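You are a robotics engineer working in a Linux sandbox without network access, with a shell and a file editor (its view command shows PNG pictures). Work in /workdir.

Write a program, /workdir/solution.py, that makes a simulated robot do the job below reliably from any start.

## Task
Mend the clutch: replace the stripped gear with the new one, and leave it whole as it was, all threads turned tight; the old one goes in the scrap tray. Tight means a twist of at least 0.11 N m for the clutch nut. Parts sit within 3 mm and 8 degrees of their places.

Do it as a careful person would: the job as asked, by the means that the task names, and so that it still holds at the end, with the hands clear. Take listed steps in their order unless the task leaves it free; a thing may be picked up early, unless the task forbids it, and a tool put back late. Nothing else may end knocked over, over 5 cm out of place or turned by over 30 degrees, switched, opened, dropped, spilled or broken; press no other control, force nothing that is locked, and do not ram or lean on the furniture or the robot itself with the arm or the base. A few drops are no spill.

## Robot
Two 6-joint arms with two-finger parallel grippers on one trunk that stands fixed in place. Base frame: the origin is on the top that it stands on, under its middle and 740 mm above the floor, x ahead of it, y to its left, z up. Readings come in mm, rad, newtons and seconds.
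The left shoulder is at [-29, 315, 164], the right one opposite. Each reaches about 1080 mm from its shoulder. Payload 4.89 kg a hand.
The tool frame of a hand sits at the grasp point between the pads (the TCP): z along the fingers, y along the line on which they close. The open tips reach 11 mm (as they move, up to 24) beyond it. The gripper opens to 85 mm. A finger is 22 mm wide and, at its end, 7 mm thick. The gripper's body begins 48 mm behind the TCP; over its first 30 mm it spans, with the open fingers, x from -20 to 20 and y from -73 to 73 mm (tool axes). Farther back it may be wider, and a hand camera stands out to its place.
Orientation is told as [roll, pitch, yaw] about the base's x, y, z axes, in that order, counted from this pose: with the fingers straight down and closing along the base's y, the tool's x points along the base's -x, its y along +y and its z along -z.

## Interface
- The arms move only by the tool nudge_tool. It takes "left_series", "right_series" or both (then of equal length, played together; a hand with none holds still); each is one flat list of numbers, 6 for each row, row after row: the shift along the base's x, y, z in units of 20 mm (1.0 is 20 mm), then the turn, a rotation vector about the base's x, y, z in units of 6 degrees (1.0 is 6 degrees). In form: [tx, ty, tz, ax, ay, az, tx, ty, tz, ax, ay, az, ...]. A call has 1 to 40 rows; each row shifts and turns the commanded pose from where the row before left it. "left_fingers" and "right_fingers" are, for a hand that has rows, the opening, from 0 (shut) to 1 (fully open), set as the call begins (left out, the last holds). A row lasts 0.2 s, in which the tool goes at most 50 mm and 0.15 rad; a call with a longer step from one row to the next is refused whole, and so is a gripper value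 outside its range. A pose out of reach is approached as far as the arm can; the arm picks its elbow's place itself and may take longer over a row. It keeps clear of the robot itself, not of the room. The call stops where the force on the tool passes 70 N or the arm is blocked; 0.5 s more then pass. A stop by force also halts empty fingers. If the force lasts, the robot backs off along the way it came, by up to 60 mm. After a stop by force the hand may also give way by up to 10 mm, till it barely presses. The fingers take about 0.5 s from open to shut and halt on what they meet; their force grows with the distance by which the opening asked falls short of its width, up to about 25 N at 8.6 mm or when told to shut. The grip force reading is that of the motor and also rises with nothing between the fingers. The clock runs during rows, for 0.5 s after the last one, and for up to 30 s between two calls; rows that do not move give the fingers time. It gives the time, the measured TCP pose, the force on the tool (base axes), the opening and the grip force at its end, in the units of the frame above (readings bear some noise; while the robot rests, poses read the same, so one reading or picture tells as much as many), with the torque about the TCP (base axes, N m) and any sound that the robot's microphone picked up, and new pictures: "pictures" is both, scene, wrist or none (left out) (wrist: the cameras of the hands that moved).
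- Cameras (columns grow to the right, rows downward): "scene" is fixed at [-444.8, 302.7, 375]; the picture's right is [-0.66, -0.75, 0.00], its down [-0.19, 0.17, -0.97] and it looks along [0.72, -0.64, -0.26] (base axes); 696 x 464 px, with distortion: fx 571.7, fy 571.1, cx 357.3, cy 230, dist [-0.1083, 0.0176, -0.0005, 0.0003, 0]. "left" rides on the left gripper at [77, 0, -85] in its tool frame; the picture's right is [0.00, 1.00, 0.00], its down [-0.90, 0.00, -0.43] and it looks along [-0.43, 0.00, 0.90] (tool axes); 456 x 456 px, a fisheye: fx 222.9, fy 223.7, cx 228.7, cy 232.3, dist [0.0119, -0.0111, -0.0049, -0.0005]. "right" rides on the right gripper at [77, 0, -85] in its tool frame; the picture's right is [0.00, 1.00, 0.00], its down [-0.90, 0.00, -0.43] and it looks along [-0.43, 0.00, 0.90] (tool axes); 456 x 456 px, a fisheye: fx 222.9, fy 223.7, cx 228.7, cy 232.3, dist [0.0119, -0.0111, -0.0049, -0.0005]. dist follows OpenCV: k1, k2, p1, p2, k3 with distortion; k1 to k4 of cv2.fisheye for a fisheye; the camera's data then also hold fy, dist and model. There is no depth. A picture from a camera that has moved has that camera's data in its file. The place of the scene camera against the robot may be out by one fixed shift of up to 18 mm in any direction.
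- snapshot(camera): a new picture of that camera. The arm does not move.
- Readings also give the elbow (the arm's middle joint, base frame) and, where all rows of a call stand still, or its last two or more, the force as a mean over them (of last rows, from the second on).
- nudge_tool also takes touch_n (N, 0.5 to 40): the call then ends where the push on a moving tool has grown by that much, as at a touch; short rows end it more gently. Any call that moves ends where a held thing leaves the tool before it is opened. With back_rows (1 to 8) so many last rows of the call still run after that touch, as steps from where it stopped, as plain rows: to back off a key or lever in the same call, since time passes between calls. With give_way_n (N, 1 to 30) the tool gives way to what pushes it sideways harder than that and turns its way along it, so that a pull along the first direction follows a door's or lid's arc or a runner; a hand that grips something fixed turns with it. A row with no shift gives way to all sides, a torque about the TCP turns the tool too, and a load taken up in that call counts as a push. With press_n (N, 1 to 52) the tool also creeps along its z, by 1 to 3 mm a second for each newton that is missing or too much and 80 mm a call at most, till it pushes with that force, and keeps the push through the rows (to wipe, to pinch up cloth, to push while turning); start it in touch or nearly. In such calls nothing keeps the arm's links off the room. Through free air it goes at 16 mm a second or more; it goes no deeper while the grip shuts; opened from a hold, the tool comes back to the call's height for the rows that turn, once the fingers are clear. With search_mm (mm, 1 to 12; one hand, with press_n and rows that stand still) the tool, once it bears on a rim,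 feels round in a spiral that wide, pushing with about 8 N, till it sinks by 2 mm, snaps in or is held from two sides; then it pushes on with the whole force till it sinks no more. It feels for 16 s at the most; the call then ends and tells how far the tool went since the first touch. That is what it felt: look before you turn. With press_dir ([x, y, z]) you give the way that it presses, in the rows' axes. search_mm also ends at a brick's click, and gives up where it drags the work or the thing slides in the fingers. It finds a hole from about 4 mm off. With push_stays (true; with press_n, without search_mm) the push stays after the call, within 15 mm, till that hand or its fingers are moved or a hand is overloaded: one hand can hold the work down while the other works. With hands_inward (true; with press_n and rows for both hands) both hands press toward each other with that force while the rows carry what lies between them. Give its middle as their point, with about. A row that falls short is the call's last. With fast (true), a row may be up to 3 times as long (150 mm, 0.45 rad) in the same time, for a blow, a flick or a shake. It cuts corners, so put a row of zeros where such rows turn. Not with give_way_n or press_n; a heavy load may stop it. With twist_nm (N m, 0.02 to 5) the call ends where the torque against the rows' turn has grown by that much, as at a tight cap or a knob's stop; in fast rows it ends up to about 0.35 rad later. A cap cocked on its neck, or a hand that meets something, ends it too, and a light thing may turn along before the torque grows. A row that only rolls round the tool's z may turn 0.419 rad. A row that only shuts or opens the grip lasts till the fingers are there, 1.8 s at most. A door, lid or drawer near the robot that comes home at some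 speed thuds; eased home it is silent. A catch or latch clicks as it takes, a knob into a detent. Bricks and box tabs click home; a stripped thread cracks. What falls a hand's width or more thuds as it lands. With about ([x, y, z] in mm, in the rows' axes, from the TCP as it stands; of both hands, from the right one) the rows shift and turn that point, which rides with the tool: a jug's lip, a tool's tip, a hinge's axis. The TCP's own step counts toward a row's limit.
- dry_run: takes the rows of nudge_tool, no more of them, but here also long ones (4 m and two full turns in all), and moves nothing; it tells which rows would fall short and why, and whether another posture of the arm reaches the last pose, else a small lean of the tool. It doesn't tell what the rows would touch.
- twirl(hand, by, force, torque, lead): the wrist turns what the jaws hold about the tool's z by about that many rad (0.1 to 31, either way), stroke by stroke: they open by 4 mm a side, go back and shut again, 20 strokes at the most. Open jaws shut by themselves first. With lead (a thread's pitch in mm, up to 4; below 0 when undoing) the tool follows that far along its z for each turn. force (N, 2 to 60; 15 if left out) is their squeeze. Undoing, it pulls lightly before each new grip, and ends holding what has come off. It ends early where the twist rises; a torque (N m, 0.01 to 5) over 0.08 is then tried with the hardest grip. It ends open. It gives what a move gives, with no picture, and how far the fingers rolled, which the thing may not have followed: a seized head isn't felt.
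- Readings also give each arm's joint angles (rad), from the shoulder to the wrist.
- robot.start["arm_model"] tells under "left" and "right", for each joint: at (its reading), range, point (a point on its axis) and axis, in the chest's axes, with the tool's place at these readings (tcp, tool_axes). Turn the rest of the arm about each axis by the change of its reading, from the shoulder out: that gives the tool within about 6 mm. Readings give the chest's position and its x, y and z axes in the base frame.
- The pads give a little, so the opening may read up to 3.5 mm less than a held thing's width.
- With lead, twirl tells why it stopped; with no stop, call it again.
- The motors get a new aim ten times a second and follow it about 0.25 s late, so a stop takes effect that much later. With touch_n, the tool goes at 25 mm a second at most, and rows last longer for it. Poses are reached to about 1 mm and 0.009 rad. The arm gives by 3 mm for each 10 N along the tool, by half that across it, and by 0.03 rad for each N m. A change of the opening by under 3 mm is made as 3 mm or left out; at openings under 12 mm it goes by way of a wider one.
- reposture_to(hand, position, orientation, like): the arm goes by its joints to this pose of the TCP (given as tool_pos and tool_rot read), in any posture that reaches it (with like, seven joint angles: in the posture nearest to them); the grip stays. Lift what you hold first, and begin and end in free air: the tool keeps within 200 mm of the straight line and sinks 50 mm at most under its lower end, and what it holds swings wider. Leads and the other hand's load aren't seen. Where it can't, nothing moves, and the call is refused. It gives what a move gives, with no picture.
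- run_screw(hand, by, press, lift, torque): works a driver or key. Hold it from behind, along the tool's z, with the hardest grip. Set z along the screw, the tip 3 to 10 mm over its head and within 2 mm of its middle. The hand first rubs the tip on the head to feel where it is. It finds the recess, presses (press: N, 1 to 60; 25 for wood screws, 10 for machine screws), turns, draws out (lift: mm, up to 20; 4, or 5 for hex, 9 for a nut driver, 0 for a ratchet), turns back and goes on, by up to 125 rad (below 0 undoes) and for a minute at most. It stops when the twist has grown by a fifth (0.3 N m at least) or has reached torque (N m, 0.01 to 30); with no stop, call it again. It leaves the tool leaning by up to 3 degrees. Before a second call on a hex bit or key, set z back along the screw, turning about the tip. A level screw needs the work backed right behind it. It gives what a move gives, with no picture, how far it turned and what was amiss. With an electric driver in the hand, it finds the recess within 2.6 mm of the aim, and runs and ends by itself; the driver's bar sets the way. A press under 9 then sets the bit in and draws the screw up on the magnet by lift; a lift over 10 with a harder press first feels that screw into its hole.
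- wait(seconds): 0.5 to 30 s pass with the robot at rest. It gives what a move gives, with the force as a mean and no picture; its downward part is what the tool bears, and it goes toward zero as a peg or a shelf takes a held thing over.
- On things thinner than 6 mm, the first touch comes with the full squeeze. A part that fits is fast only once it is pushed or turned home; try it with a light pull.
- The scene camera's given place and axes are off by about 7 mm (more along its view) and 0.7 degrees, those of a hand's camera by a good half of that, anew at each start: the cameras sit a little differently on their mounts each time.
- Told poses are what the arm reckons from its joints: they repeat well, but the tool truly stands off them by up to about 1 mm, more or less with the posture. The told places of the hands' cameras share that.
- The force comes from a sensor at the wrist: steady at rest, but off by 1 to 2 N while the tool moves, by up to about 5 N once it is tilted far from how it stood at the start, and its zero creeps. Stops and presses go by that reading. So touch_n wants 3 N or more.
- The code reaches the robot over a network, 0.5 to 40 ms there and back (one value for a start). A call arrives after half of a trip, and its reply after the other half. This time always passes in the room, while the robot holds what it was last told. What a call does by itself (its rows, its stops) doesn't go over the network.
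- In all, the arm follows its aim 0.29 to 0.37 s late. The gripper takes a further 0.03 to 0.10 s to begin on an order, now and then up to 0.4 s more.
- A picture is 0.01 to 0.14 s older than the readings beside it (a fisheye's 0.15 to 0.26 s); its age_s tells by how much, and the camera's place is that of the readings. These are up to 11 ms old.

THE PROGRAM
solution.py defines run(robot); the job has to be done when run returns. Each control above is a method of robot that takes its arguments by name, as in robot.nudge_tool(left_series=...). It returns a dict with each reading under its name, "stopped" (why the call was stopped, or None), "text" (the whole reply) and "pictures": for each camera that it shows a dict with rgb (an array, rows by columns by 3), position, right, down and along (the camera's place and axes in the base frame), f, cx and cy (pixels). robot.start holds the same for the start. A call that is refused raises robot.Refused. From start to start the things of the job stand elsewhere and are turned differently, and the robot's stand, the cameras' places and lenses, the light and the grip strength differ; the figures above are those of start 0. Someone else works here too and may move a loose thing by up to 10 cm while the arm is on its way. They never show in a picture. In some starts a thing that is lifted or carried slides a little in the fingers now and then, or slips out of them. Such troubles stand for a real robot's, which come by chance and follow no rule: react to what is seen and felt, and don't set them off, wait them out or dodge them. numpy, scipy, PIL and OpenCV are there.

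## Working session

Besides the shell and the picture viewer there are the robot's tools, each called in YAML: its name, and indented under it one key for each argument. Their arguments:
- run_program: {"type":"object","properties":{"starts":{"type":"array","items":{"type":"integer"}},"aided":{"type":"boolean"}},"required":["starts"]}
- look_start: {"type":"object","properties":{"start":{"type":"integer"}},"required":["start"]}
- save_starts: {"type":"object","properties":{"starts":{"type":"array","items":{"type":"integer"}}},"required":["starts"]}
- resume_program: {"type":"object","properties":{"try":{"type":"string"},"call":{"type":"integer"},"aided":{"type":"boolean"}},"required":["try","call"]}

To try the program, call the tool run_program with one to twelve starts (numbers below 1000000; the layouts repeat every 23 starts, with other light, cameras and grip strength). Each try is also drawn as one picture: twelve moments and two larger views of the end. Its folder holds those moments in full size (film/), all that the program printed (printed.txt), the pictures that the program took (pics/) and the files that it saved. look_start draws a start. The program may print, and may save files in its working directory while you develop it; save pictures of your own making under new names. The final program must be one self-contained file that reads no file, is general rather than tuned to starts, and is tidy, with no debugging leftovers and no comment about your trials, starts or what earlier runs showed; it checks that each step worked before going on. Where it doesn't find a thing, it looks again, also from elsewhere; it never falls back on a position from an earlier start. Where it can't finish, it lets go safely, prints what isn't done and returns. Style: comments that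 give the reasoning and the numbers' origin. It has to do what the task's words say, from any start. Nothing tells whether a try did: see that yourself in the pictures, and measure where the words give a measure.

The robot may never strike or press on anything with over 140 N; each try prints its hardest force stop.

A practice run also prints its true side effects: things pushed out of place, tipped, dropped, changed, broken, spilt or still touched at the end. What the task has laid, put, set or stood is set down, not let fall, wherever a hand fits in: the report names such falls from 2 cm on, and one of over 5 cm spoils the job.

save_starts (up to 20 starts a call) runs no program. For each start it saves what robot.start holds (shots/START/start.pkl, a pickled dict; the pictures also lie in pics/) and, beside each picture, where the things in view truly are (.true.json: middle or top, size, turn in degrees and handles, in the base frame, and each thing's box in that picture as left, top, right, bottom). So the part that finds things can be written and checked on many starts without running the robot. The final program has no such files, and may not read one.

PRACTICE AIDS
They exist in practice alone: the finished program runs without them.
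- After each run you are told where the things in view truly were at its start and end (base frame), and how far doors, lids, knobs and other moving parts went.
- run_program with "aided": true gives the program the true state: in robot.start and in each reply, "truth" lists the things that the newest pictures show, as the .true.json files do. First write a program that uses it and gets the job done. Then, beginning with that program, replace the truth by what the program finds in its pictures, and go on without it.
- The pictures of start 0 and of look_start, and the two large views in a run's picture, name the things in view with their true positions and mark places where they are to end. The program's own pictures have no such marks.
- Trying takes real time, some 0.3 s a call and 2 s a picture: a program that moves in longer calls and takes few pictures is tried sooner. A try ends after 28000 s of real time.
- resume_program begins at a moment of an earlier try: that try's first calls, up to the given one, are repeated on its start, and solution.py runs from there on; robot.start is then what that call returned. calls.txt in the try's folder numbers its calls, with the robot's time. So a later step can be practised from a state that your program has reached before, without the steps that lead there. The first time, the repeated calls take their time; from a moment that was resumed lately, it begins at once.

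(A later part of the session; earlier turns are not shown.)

```bash
cd /workdir && tail -8 runs/021_start40/log.txt | cut -c1-250; grep "stroke<screw_on.*press" runs/021_start39/log.txt | cut -c1-250
```

```text
      MOVED clutch nut [290.0, -315.0, 119.0] -> [300.0, -201.0, 34.0] rel [1.1, 0.2, 20.3] -> [1.2, -0.0, 18.2] tilt 0 0 yaw 128.0 110.0
154.4 go<feel_down<set_down<lay_aside 6 None {'touch_n': 3.0} pos [300.6, -199.9, 34.1] aim [300.1, -199.8, 33.9, 65.0, 0.0] F [0.5, 0.1, -0.1] Tz 0.01 w 20.0 31.3 
      MOVED clutch nut [300.0, -201.0, 34.0] -> [300.0, -201.0, 53.0] rel [1.2, -0.0, 18.2] -> [1.3, 0.2, -18.9] tilt 0 2 yaw 110.0 110.0
157.8 go<feel_down<set_down<lay_aside 14 None {'touch_n': 3.0} pos [300.6, -199.8, 22.6] aim [300.6, -199.8, 22.6, 65.2, 0.2] F [0.3, -0.2, 2.1] Tz 0.01 w 20.0 31.6 
161.1 go<rise<recover<transfer 13 None  pos [300.3, -199.7, 152.1] aim [300.6, -199.8, 152.0, 65.2, 0.2] F [0.1, -0.2, -0.4] Tz 0.0 w 20.0 31.3 
162.9 go<set_down<lay_aside<recover 5 None  pos [299.8, -200.2, 52.0] aim [300.1, -199.8, 51.9, 65.0, 0.0] F [0.2, -0.4, 0.3] Tz 0.0 w 20.0 31.2 
164.7 go<feel_down<set_down<lay_aside 6 None {'touch_n': 3.0} pos [299.6, -199.9, 33.7] aim [300.1, -199.8, 33.9, 65.0, 0.0] F [0.1, -0.1, -0.1] Tz 0.0 w 20.0 31.4 
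168.2 go<feel_down<set_down<lay_aside 14 None {'touch_n': 3.0} pos [300.1, -200.1, 22.2] aim [300.1, -199.8, 20.9, 65.0, 0.0] F [-0.2, 0.4, 2.6] Tz -0.03 w 20.0 31.0 
398.7 stroke<screw_on<do<run 15 None {'press_n': 7.0} pos [82.6, -146.2, 126.3] aim [82.6, -146.2, 126.3, -215.0, 0.4] F [-2.3, -2.1, 6.4] Tz 0.01 w 21.6 34.1 
410.5 stroke<screw_on<do<run 15 None {'press_n': 7.0} pos [82.9, -147.7, 125.5] aim [82.9, -147.7, 125.5, -214.8, 0.3] F [0.9, -0.3, 7.2] Tz 0.02 w 21.3 33.5 
422.5 stroke<screw_on<do<run 15 None {'press_n': 7.0} pos [82.7, -148.1, 124.4] aim [82.7, -148.1, 124.4, -214.9, -0.1] F [-1.0, 2.8, 7.5] Tz 0.0 w 21.9 34.3 
434.5 stroke<screw_on<do<run 15 None {'press_n': 7.0} pos [82.5, -148.2, 124.2] aim [82.5, -148.2, 124.2, -215.1, 0.2] F [-2.5, -0.5, 5.0] Tz 0.02 w 21.6 34.0 
446.4 stroke<screw_on<do<run 15 None {'press_n': 7.0} pos [82.9, -149.1, 123.5] aim [82.9, -149.1, 123.5, -214.6, 0.4] F [1.4, -0.2, 7.3] Tz 0.01 w 21.3 33.6 
458.3 stroke<screw_on<do<run 15 None {'press_n': 7.0} pos [83.5, -150.0, 122.9] aim [83.5, -150.0, 122.9, -214.5, -0.1] F [-1.2, 2.4, 7.4] Tz 0.01 w 21.9 34.2 
474.6 stroke<screw_on<do<run 32 None {'press_n': 7.0, 'twist_nm': 0.05} pos [83.2, -149.9, 121.7] aim [83.2, -149.9, 121.7, -133.0, -0.2] F [0.4, -0.3, 1.5] Tz -0.04 w 21.6 33.5 ['stopped in row 25 (left hand): the torque grew by the amount asked; th
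```

```bash
cd /workdir && tail -16 runs/021_start40/log.txt | cut -c1-220 | head -11; grep -B6 -A8 "MOVED stripped gear .181" runs/021_start30/log.txt | cut -c1-200; grep -n "leaflet" runs/021_start30/log.txt | head; grep -n "take_from_table" runs/021_start30/log.txt | cut -c1-200 | head -14
```

```text
141.8 go<rise<unscrew<do 1 None  pos [289.8, -314.6, 151.5] aim [289.6, -314.5, 152.0, 74.9, -0.1] F [0.5, -0.1, -0.4] Tz -0.03 w 33.7 0.0 
143.0 go<look_at_unit<take_from_shaft<take 3 None  pos [297.2, -274.4, 151.6] aim [297.3, -274.7, 152.0, 80.0, 0.0] F [0.4, -0.1, 0.0] Tz -0.02 w 33.7 0.0 
143.8 picture<view<look_at_unit<take_from_shaft 1 None  pos [297.1, -274.6, 151.6] aim [297.3, -274.7, 152.0, 80.0, 0.0] F [0.2, -0.3, 0.1] Tz -0.02 w 33.7 0.1 
144.9 go<take_from_shaft<take<transfer 2 35.5  pos [290.6, -313.9, 144.0] aim [290.2, -314.0, 144.0, 80.0, 0.0] F [0.3, -0.4, -0.2] Tz 0.01 w 36.6 0.0 
146.7 go<feel_down<close_on<take_from_shaft 6 None {'touch_n': 3.0} pos [290.6, -313.9, 124.4] aim [290.2, -314.0, 124.0, 80.0, 0.0] F [0.2, -0.1, 0.0] Tz 0.0 w 36.6 0.0 
148.1 fingers<close_on<take_from_shaft<take 3 0  pos [290.7, -313.8, 124.4] aim [290.2, -314.0, 124.0, 80.0, 0.0] F [0.1, -0.3, 0.5] Tz 0.0 w 21.5 39.7 
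149.6 go<rise<take<transfer 4 None  pos [290.5, -313.9, 139.3] aim [290.2, -314.0, 139.0, 80.0, 0.0] F [0.3, -0.5, -0.1] Tz -0.01 w 21.5 39.6 
152.6 go<set_down<lay_aside<transfer 11 None  pos [300.6, -199.9, 52.2] aim [300.1, -199.8, 51.9, 65.0, 0.0] F [0.5, -0.3, 0.0] Tz 0.0 w 21.1 22.0 
      MOVED clutch nut [290.0, -315.0, 119.0] -> [300.0, -201.0, 34.0] rel [1.1, 0.2, 20.3] -> [1.2, -0.0, 18.2] tilt 0 0 yaw 128.0 110.0
154.4 go<feel_down<set_down<lay_aside 6 None {'touch_n': 3.0} pos [300.6, -199.9, 34.1] aim [300.1, -199.8, 33.9, 65.0, 0.0] F [0.5, 0.1, -0.1] Tz 0.01 w 20.0 31.3 
      MOVED clutch nut [300.0, -201.0, 34.0] -> [300.0, -201.0, 53.0] rel [1.2, -0.0, 18.2] -> [1.3, 0.2, -18.9] tilt 0 2 yaw 110.0 110.0
209.1 picture<view<look_at_unit<take_from_shaft 1 None  pos [145.2, -184.6, 152.1] aim [145.2, -184.6, 152.1, -163.0, 0.0] F [0.5, 0.5, -0.0] Tz 0.01 w 25.6 0.0 
210.3 go<take_from_shaft<take<transfer 3 63  pos [182.0, -171.7, 99.5] aim [182.1, -172.6, 99.5, -164.0, 0.0] F [0.0, -0.6, -0.4] Tz 0.02 w 63.7 0.1 
212.2 go<feel_down<close_on<take_from_shaft 6 None {'touch_n': 3.0} pos [182.4, -172.3, 79.6] aim [182.1, -172.6, 79.5, -164.0, 0.0] F [0.1, 0.4, 0.7] Tz 0.03 w 63.7 0.0 
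213.6 fingers<close_on<take_from_shaft<take 3 0  pos [182.4, -172.4, 79.8] aim [182.1, -172.6, 79.5, -164.0, 0.0] F [0.1, 0.0, 0.8] Tz 0.01 w 49.3 40.6 
216.2 go<rise<take<transfer 10 None  pos [182.1, -172.0, 128.4] aim [182.1, -172.6, 128.5, -164.0, 0.0] F [0.3, 0.1, -1.0] Tz -0.01 w 49.3 40.9 
223.9 go<survey<scrap<transfer 35 None  pos [198.7, -178.6, 330.5] aim [198.7, -178.6, 330.5, -0.2, 0.1] F [0.4, 0.2, -0.1] Tz 0.01 w 48.0 37.0 
      MOVED stripped gear [181.0, -172.0, 110.0] -> [200.0, -179.0, 317.0] rel [-1.1, -0.2, 18.4] -> [-1.3, -0.3, 13.5] tilt 1 1 yaw -163.0 11.0
224.9 picture<view<survey<scrap 1 None  pos [198.7, -178.7, 330.4] aim [198.7, -178.6, 330.5, -0.2, 0.1] F [0.2, 0.1, -0.2] Tz 0.01 w 48.0 37.1 
228.9 go<set_down<scrap<transfer 16 None  pos [199.2, -24.9, 51.0] aim [199.6, -25.0, 50.8, 5.0, 0.0] F [0.3, -0.2, 0.2] Tz 0.02 w 48.0 36.8 
230.9 go<feel_down<set_down<scrap 7 None {'touch_n': 3.0} pos [199.2, -25.2, 32.8] aim [199.6, -25.0, 32.8, 5.0, 0.0] F [0.6, 0.5, 0.9] Tz 0.03 w 48.0 37.0 
233.7 go<feel_down<set_down<scrap 14 None {'touch_n': 3.0} pos [199.3, -25.3, 26.2] aim [199.3, -25.3, 26.2, 5.1, 0.3] F [0.9, -0.1, 0.7] Tz 0.02 w 48.0 36.8 ['stopped in row 11 (left hand): the force
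234.9 fingers<set_down<scrap<transfer 3 56.0  pos [199.3, -25.3, 26.2] aim [199.3, -25.3, 26.2, 5.1, 0.3] F [0.8, 0.1, 0.2] Tz 0.03 w 56.0 0.1 
      MOVED stripped gear [200.0, -25.0, 13.0] -> [201.0, -24.0, 8.0] rel [-0.8, 0.2, 13.2] -> [-1.9, 1.1, 18.2] tilt 0 0 yaw 16.0 16.0
236.4 go<set_down<scrap<transfer 4 None  pos [199.1, -25.1, 70.4] aim [199.3, -25.3, 71.2, 5.1, 0.3] F [0.6, -0.3, 0.0] Tz 0.02 w 56.0 0.1 
241.4 go<take_from_table<take<transfer 17 73  pos [97.7, -294.8, 80.0] aim [97.7, -294.1, 80.3, -85.0, -8.0] F [0.1, 0.0, -0.3] Tz 0.04 w 73.3 0.0 
117:241.4 go<take_from_table<take<transfer 17 73  pos [97.7, -294.8, 80.0] aim [97.7, -294.1, 80.3, -85.0, -8.0] F [0.1, 0.0, -0.3] Tz 0.04 w 73.3 0.0 
118:242.2 picture<view<take_from_table<take 1 None  pos [97.8, -294.6, 80.1] aim [97.7, -294.1, 80.3, -85.0, -8.0] F [0.2, 0.2, -0.3] Tz 0.04 w 73.3 0.0 
119:243.7 go<take_from_table<take<transfer 1 63  pos [97.8, -294.1, 60.0] aim [97.7, -294.1, 60.3, -85.0, -8.0] F [1.1, 0.1, -0.2] Tz 0.01 w 63.4 0.0 
120:245.7 go<feel_down<close_on<take_from_table 7 None {'touch_n': 3.0} pos [98.1, -294.4, 34.6] aim [97.7, -294.1, 35.3, -85.0, -8.0] F [1.6, -0.6, 0.2] Tz 0.0 w 63.4 0.1 
121:247.3 fingers<close_on<take_from_table<take 3 0  pos [98.0, -294.3, 34.8] aim [97.7, -294.1, 35.3, -85.0, -8.0] F [1.4, -0.0, 0.4] Tz 0.0 w 48.3 40.9 
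129:264.0 go<take_from_table<take<transfer 5 73  pos [239.7, -330.0, 67.7] aim [240.0, -330.0, 67.5, -85.0, 0.0] F [0.8, -0.1, 0.0] Tz 0.01 w 73.6 0.2 
130:264.8 picture<view<take_from_table<take 1 None  pos [239.7, -330.0, 68.0] aim [240.0, -330.0, 67.5, -85.0, 0.0] F [0.8, 0.0, 0.2] Tz 0.01 w 73.6 0.0 
131:265.7 go<take_from_table<take<transfer 1 63  pos [239.8, -330.3, 47.1] aim [240.0, -330.0, 47.5, -85.0, 0.0] F [0.1, 0.0, 0.8] Tz 0.02 w 63.7 0.0 
132:267.7 go<feel_down<close_on<take_from_table 7 None {'touch_n': 3.0} pos [239.8, -330.2, 22.8] aim [240.0, -330.0, 22.5, -85.0, 0.0] F [0.6, -0.9, 0.3] Tz 0.01 w 63.7 0.0 
133:269.1 fingers<close_on<take_from_table<take 3 0  pos [239.9, -330.3, 22.7] aim [240.0, -330.0, 22.5, -85.0, 0.0] F [0.4, -0.6, 0.7] Tz 0.0 w 48.3 41.1 
147:296.8 go<take_from_table<take<transfer 6 40  pos [59.4, -180.1, 75.0] aim [60.0, -180.0, 74.4, -160.0, 0.0] F [0.8, -0.2, 0.0] Tz 0.03 w 40.3 0.2 
148:297.6 picture<view<take_from_table<take 1 None  pos [59.4, -179.8, 74.6] aim [60.0, -180.0, 74.4, -160.0, 0.0] F [1.0, 0.1, -0.3] Tz 0.01 w 40.3 0.0 
149:298.5 go<take_from_table<take<transfer 1 30  pos [59.8, -178.8, 54.2] aim [60.0, -179.0, 54.4, -160.0, 0.0] F [0.9, 0.6, 0.1] Tz 0.03 w 30.4 0.0 
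150:300.5 go<feel_down<close_on<take_from_table 7 None {'touch_n': 3.0} pos [59.9, -178.8, 29.0] aim [60.0, -179.0, 29.4, -160.0, 0.0] F [0.9, 0.4, 0.7] Tz 0.02 w 30.4 0.1 
```

View /workdir/runs/021_start40/film.png

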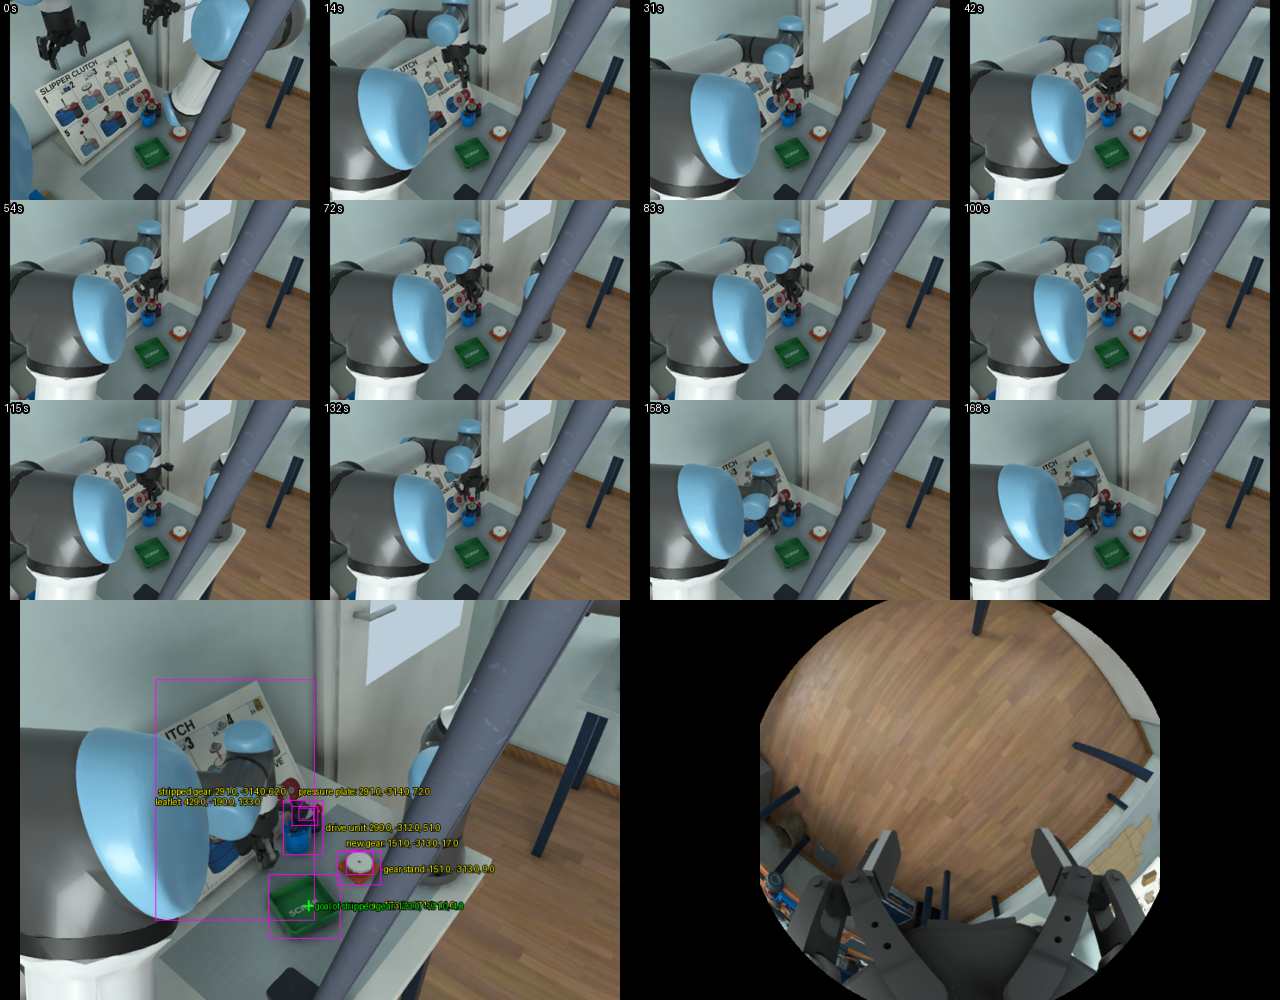

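```bash
cd /workdir && ls -la . src && cat mk.sh && cat src/a_head.py src/b_hand.py
```

```text
.:
total 88
drwxr-xr-x  8 agent agent  4096 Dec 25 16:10 .
drwxr-xr-x 22 root  root   4096 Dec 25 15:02 ..
-rw-r--r--  1 agent agent   451 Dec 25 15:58 ex.py
-rw-r--r--  1 agent agent  3371 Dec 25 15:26 lib0.py
-rwxr-xr-x  1 agent agent   395 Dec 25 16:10 mk.sh
-rw-r--r--  1 agent agent   802 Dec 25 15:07 mont.py
drwxr-xr-x  2 agent agent  4096 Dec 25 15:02 pics
drwxr-xr-x 28 agent agent  4096 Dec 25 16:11 runs
drwxr-xr-x 28 agent agent  4096 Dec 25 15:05 shots
-rw-r--r--  1 agent agent 33213 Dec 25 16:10 solution.py
drwxr-xr-x  2 agent agent  4096 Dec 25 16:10 src
drwxr-xr-x  3 agent agent  4096 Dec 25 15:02 start0
-rw-r--r--  1 agent agent   534 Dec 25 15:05 summ.py
drwxr-xr-x  2 agent agent  4096 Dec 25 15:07 v

src:
total 52
drwxr-xr-x 2 agent agent  4096 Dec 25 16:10 .
drwxr-xr-x 8 agent agent  4096 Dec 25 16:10 ..
-rw-r--r-- 1 agent agent   886 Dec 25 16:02 a_head.py
-rw-r--r-- 1 agent agent  9446 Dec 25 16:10 b_hand.py
-rw-r--r-- 1 agent agent  2633 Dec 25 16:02 c_aid.py
-rw-r--r-- 1 agent agent 18309 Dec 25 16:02 d_job.py
-rw-r--r-- 1 agent agent  1939 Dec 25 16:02 z_debug.py
#!/bin/bash
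# mk.sh aid|dev|final
cd /workdir
case $1 in
 aid) cat src/a_head.py src/b_hand.py src/c_aid.py src/d_job.py src/z_debug.py > solution.py;;
 dev) cat src/a_head.py src/b_hand.py src/c_eye.py src/d_job.py src/z_debug.py > solution.py;;
 final) cat src/a_head.py src/b_hand.py src/c_eye.py src/d_job.py > solution.py;;
esac
python -c "import ast;ast.parse(open('solution.py').read())"
"""Mend the slipper clutch with the left hand and its camera.

Lengths are in mm, angles in degrees and forces in N, in the base frame unless said otherwise.
A pose of the hand is [x, y, z, yaw, pitch]: the TCP, the turn about the vertical, and the lean
about the line on which the fingers close.
"""
from dataclasses import dataclass

import cv2
import numpy as np
from scipy import ndimage, optimize
from scipy.spatial.transform import Rotation


class Trouble(Exception):
    """The job cannot go on."""


class Retry(Trouble):
    """A step went wrong in a way that a new look and a new try can mend."""


def unit_vector(degrees):
    return np.array([np.cos(np.radians(degrees)), np.sin(np.radians(degrees))])


def wrap(degrees, low=-180.0):
    return (degrees - low) % 360.0 + low


def distance(a, b):
    return float(np.linalg.norm(np.asarray(a)[:2] - np.asarray(b)[:2]))


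# ---------------------------------------------------------------------------------------------
# The hands
# ---------------------------------------------------------------------------------------------

FINGERS_DOWN = np.diag([-1.0, 1.0, -1.0])
ROW_UNITS = np.array([20.0, 20.0, 20.0, 6.0, 6.0, 6.0])
STILL = [[0.0] * 6]
# The last joint reads the first joint (52 to 86 degrees over the mat) plus the yaw, and ends at
# 175 degrees either way. That leaves these yaws with 5 degrees to spare.
YAW_MIN, YAW_MAX = -220.0, 80.0
TRAVEL_Z = 152.0                      # a carried part passes 15 mm over the loosened nut
OPEN_PLACE = (200.0, -170.0, 220.0)   # far enough from the mast and the right arm for any yaw


def attitude(yaw, pitch=0.0):
    return Rotation.from_euler("xyz", [0.0, pitch, yaw], degrees=True).as_matrix() @ FINGERS_DOWN


def tip_reach(opening):
    """How far the fingertips stand beyond the TCP; they swing back on an arc as they open."""
    return float(np.interp(opening, [0, 22, 36, 49, 60, 85], [23.8, 24.0, 23.0, 21.0, 19.0, 10.8]))


def raised(pose, by):
    return np.asarray(pose, float) + [0.0, 0.0, by, 0.0, 0.0]


def hand_points(opening):
    """Points that fill the fingers, the gripper's body and the camera, in the tool frame."""
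    tip, half = tip_reach(opening), opening / 2
    boxes = [(-11, 11, half, half + 8, tip - 16, tip),
             (-13, 13, half, half + 18, tip - 36, tip - 16),
             (-20, 20, 0, half + 34, -48, tip - 36),
             (-30, 30, 0, 73, -80, -48),
             (30, 100, 0, 24, -100, -62)]
    points = []
    for box in boxes:
        axes = [np.linspace(a, b, int((b - a) // 8) + 2) for a, b in zip(box[::2], box[1::2])]
        side = np.stack(np.meshgrid(*axes), -1).reshape(-1, 3)
        points += [side, side * [1, -1, 1]]
    return np.vstack(points)


def clearance(pose, opening, posts):
    """Least gap between the hand and upright cylinders, each given as (x, y, radius, top)."""
    if not len(posts):
        return np.inf
    posts = np.asarray(posts, float)
    points = hand_points(opening) @ attitude(*pose[3:]).T + pose[:3]
    beside = np.linalg.norm(points[:, None, :2] - posts[:, :2], axis=2) - posts[:, 2]
    return float(np.maximum(beside, points[:, 2:] - posts[:, 3]).min())


def park_right_arm(robot):
    """Swing the right arm round its base to the rear: at rest it stands over the mat."""
    start = robot.start
    base = np.array(start["arm_model"]["right"]["point"][0][:2])
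    here = np.array(start["right_tool_pos"])
    radius = distance(here, base)
    bearing = np.degrees(np.arctan2(here[1] - base[1], here[0] - base[0]))
    # Stretched to 650 mm, the upper arm leans away from the mat. A bearing of -148 degrees keeps
    # the first joint 10 degrees short of its end.
    count = int(max(abs(bearing + 148) / 3.5, abs(650 - radius) / 30)) + 1
    bearings = np.linspace(bearing, -148.0, count + 1)
    path = np.c_[base + np.linspace(radius, 650.0, count + 1)[:, None] * unit_vector(bearings).T,
                 np.linspace(here[2], 330.0, count + 1), np.zeros((count + 1, 2)), bearings]
    rows = np.diff(path, axis=0) / ROW_UNITS
    for first in range(0, count, 40):
        reply = robot.nudge_tool(right_series=rows[first:first + 40].ravel().tolist())
        if reply["stopped"]:
            raise Trouble("the right arm cannot get out of the way")
    return reply


class Hand:
    """The left hand. Rows shift the commanded pose, which no reading tells, so it is kept here."""

    def __init__(self, robot):
        self.robot = robot
        self.reply = robot.start
        self.held_width = None
        self.take_measured()

    @property
    def position(self):
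        return np.array(self.reply["left_tool_pos"], float)

    @property
    def axes(self):
        return Rotation.from_euler("xyz", self.reply["left_tool_rot"]).as_matrix() @ FINGERS_DOWN

    @property
    def width(self):
        return self.reply["left_grip_width"]

    @property
    def force(self):
        return np.array(self.reply.get("left_mean force", self.reply["left_wrist_force"]), float)

    @property
    def twist(self):
        return self.reply["left_ft_torque"][2]

    @property
    def pose(self):
        _, pitch, yaw = Rotation.from_matrix(self.aim_axes @ FINGERS_DOWN).as_euler("xyz", degrees=True)
        return np.array([*self.aim, wrap(yaw, YAW_MIN - 30), pitch])

    def take_measured(self):
        self.aim, self.aim_axes = self.position, self.axes

    def rows_to(self, poses, step, turn=7.5):
        """Rows through the poses, none longer than step (mm) and turn (degrees)."""
        rows, start, place, axes = [], self.pose, self.aim, self.aim_axes
        for goal in np.array(poses, float).reshape(-1, 5):
            change = goal - start
            count = int(max(np.linalg.norm(change[:3]) / step, np.linalg.norm(change[3:]) / turn)) + 1
            for k in range(1, count + 1):
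                pose = start + change * k / count
                new_axes = attitude(*pose[3:])
                turning = Rotation.from_matrix(new_axes @ axes.T).as_rotvec(degrees=True)
                rows.append([*(pose[:3] - place), *turning])
                place, axes = pose[:3], new_axes
            start = goal
        return rows

    def play(self, rows, opening=None, picture=False, **options):
        """Run rows of mm and degrees. Tells whether a touch or twist that was asked for ended them."""
        if opening is not None:
            options["left_fingers"] = min(opening / 85.0, 1.0)
            self.held_width = None
        rows = np.array(rows, float)
        for first in range(0, len(rows), 40):
            batch = rows[first:first + 40]
            last = first + 40 >= len(rows)
            self.reply = self.robot.nudge_tool(left_series=(batch / ROW_UNITS).ravel().tolist(),
                                               pictures="wrist" if picture and last else "none", **options)
            for row in batch:
                self.aim = self.aim + row[:3]
                self.aim_axes = Rotation.from_rotvec(row[3:], degrees=True).as_matrix() @ self.aim_axes
            stopped = self.reply["stopped"] or ""
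            short = "out of reach" in self.reply["text"]
            # Poses are reached to about 1 mm; a larger gap means that the aim is not what was thought.
            if stopped or short or "press_n" in options or np.linalg.norm(self.position - self.aim) > 1.5:
                self.take_measured()
            if self.held_width is not None and self.width < self.held_width - 4:
                self.held_width = None
                raise Retry("the part slipped out of the fingers")
            if short:
                raise Retry("the arm fell short of its pose")
            if stopped:
                if " asked" in stopped:
                    return True
                raise Retry(f"a move was stopped ({stopped})")
        return False

    def go(self, *poses, step=45.0, **options):
        gentle = self.held_width is not None   # brisk turns shift a part in the fingers
        rows = self.rows_to(poses, min(step, 25.0) if gentle else step, 5.0 if gentle else 7.5)
        return self.play(rows, **options)

    def settle(self, pose, within=0.45):
        """Go to a pose and take out what the readings show to be left of the sideways error."""
        self.go(pose)
        for _ in range(3):
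            if distance(self.position, pose) < within:
                break
            self.aim = self.position
            self.go(pose)

    def feel_down(self, z, step=1.0):
        """Sink to z or to a touch. Rows of 1 mm stop before a held part slides in the fingers."""
        return self.go(raised(self.pose, z - self.aim[2]), step=step, touch_n=3.0)

    def rise(self, z, step=45.0):
        for _ in range(2):   # after a hard press the aim lies well below the hand
            if self.position[2] < z - 3:
                self.go(raised(self.pose, z - self.aim[2]), step=step)

    def roll_rows(self, degrees, step):
        count = int(abs(degrees) / step) + 1
        return [[0.0, 0.0, 0.0, 0.0, 0.0, degrees / count]] * count

    def fingers(self, opening):
        self.play(STILL * 3, opening=opening)

    def picture(self):
        """The arm lags by up to 0.37 s and the picture by 0.26 s, so rest before taking it."""
        self.play(STILL, picture=True)
        return self.reply["pictures"]["left"]

    def reaches(self, *poses):
        rows = np.array(self.rows_to(poses, step=2000.0, turn=45.0)) / ROW_UNITS
        return "every row is in reach" in self.robot.dry_run(left_series=rows.ravel().tolist())["text"]

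    def way_to(self, pose, then=()):
        """Poses that lead up, across and down to a pose from which `then` can follow, or None."""
        here, pose = self.pose, np.asarray(pose, float)
        if distance(here, pose) < 8 and np.abs(here - pose)[3:].max() < 3:
            ways = [[pose]]
        else:
            up, over = (raised(p, max(TRAVEL_Z - p[2], 0.0)) for p in (here, pose))
            ways = [[up, over, pose],
                    [up, [*OPEN_PLACE, *here[3:]], [*OPEN_PLACE, *pose[3:]], over, pose]]
        return next((way for way in ways if self.reaches(*way, *then)), None)

    def travel(self, pose, **options):
        way = self.way_to(pose)
        if way is None:
            raise Retry("the arm finds no way to its next pose")
        self.go(*way, **options)
```

```bash
cd /workdir && cat src/c_aid.py src/z_debug.py
```

```text
import pickle, time
SHAFT_TOP = 101.0
NUT_FREE = 97.5
TRAY_FLOOR, TRAY_RIM = 4.0, 22.0
STAND_PLATE = 6.0
UNIT_POSTS = [(-30, 27, 56), (-10, 24, 56), (32, 22, 68), (0, 26, 70), (0, 12, 112)]


@dataclass(eq=False)
class Part:
    name: str
    width: float
    radius: float
    height: float
    tips: float
    seat: float
    on_shaft: bool = True
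    xy: np.ndarray = None
    z: float = 0.0

    @property
    def is_gear(self):
        return self.name.endswith("gear")


def make_parts():
    return (Part("clutch nut", 21.5, 11, 13, 2.5, 92), Part("clutch spring", 11, 5.5, 14, 2.5, 78),
            Part("pressure plate", 16, 18, 13, 5.5, 65), Part("stripped gear", 49, 24.5, 7, 0.5, 58),
            Part("new gear", 49, 24.5, 7, 0.0, 58, on_shaft=False, z=13.0))


def T(reply):
    return {t['name']: t for t in reply.get('truth', []) if 'centre' in t}


class Eye:
    n = 0
    def view(s, picture, hand):
        import sys
        f = sys._getframe(2)
        v = dict(pic=picture, p=hand.position, R=hand.axes, width=hand.width, held=hand.held_width, truth=T(hand.reply), who=f.f_code.co_name, t=hand.reply['time_s'])
        s.n += 1
        pickle.dump(v, open(f'view{s.n:03d}.pkl', 'wb'))
        return v
    def search_unit(s, v, stack):
        t = v['truth'].get('drive unit')
        if t is None: return None
        return np.array([*(np.array(t['centre'][:2]) + 2 * unit_vector(t['yaw'])), t['yaw']])
    def fit_unit(s, v, guess, stack):
        u = s.search_unit(v, stack)
        return u if u is not None and distance(u, guess) < 20 else None
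    def calibrate(s, views, unit, stack): return s.search_unit(views[-1], stack)
    def search_tray(s, v):
        t = v['truth'].get('scrap tray')
        return None if t is None else np.array([*t['centre'][:2], t['yaw']])
    def search_part(s, v, part):
        t = v['truth'].get(part.name)
        if t is not None and t['tilt'] > 10: raise Trouble(f'tilted {t}')
        return None if t is None else np.array(t['centre'][:2])
    def fit_part(s, v, part):
        u = s.search_part(v, part)
        return u if u is not None and distance(u, part.xy) < 20 else None
    def fit_held(s, v, part, held):
        t = v['truth'].get(part.name)
        if t is None: return held
        h = v['R'].T @ (np.array(t['centre']) - [0, 0, part.height / 2] - v['p'])
        print('   held', part.name, np.round(held, 1), 'true', np.round(h, 1), t['tilt'])
        return h if np.linalg.norm(h - held) > 1.3 else held
    def bare(s, v, grid, r):
        t = v['truth']['leaflet']
        return (grid - t['centre'][:2]) @ unit_vector(t['yaw'] + 90) < -96 - r




# ---- development only ----
import sys, time
_play = Hand.play
_seen = {}
LOG = open('log.txt', 'w')
def _dbg_play(self, rows, opening=None, picture=False, **o):
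    f = sys._getframe(1); names = []
    while f and len(names) < 4:
        names.append(f.f_code.co_name); f = f.f_back
    try:
        return _play(self, rows, opening, picture, **o)
    finally:
        l = self.reply
        extra = [x for x in l['text'].split('\n') if not x.startswith(('time_s', 'left_', 'right_', 'chest', 'left joints', 'right joints'))]
        print(l['time_s'], '<'.join(names), len(rows), opening, o or '', 'pos', l['left_tool_pos'], 'aim', np.round(self.pose, 1).tolist(), 'F', np.round(self.force, 1).tolist(), 'Tz', self.twist, 'w', self.width, l['left_grasp_force'], [x[:110] for x in extra] or '', file=LOG)
        for t in l.get('truth', []):
            if 'centre' not in t or t['name'] in ('leaflet',) or 'plug' in t['name']: continue
            c = np.array(t['centre']); rel = self.axes.T @ (c - self.position)
            old = _seen.get(t['name'])
            if old is not None:
                still = np.linalg.norm(c - old[0]) < 2.1 and abs(t['tilt'] - old[2]) < 3 and (t['name'] != 'drive unit' or abs(wrap(t['yaw'] - old[3])) < 3)
                rides = np.linalg.norm(rel - old[1]) < 1.8 and abs(t['tilt'] - old[2]) < 3 and t['name'] != 'drive unit'
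                if not still and not rides:
                    print('      MOVED', t['name'], old[0].tolist(), '->', c.tolist(), 'rel', np.round(old[1], 1).tolist(), '->', np.round(rel, 1).tolist(), 'tilt', old[2], t['tilt'], 'yaw', old[3], t['yaw'], file=LOG)
            _seen[t['name']] = (c, rel, t['tilt'], t['yaw'])
        LOG.flush()
Hand.play = _dbg_play
_run = run
def run(robot):
    t0 = time.time()
    _run(robot)
    print('real', round(time.time() - t0), {k: (v[0].tolist(), v[2], v[3]) for k, v in _seen.items() if k in ('drive unit', 'clutch nut')})
```

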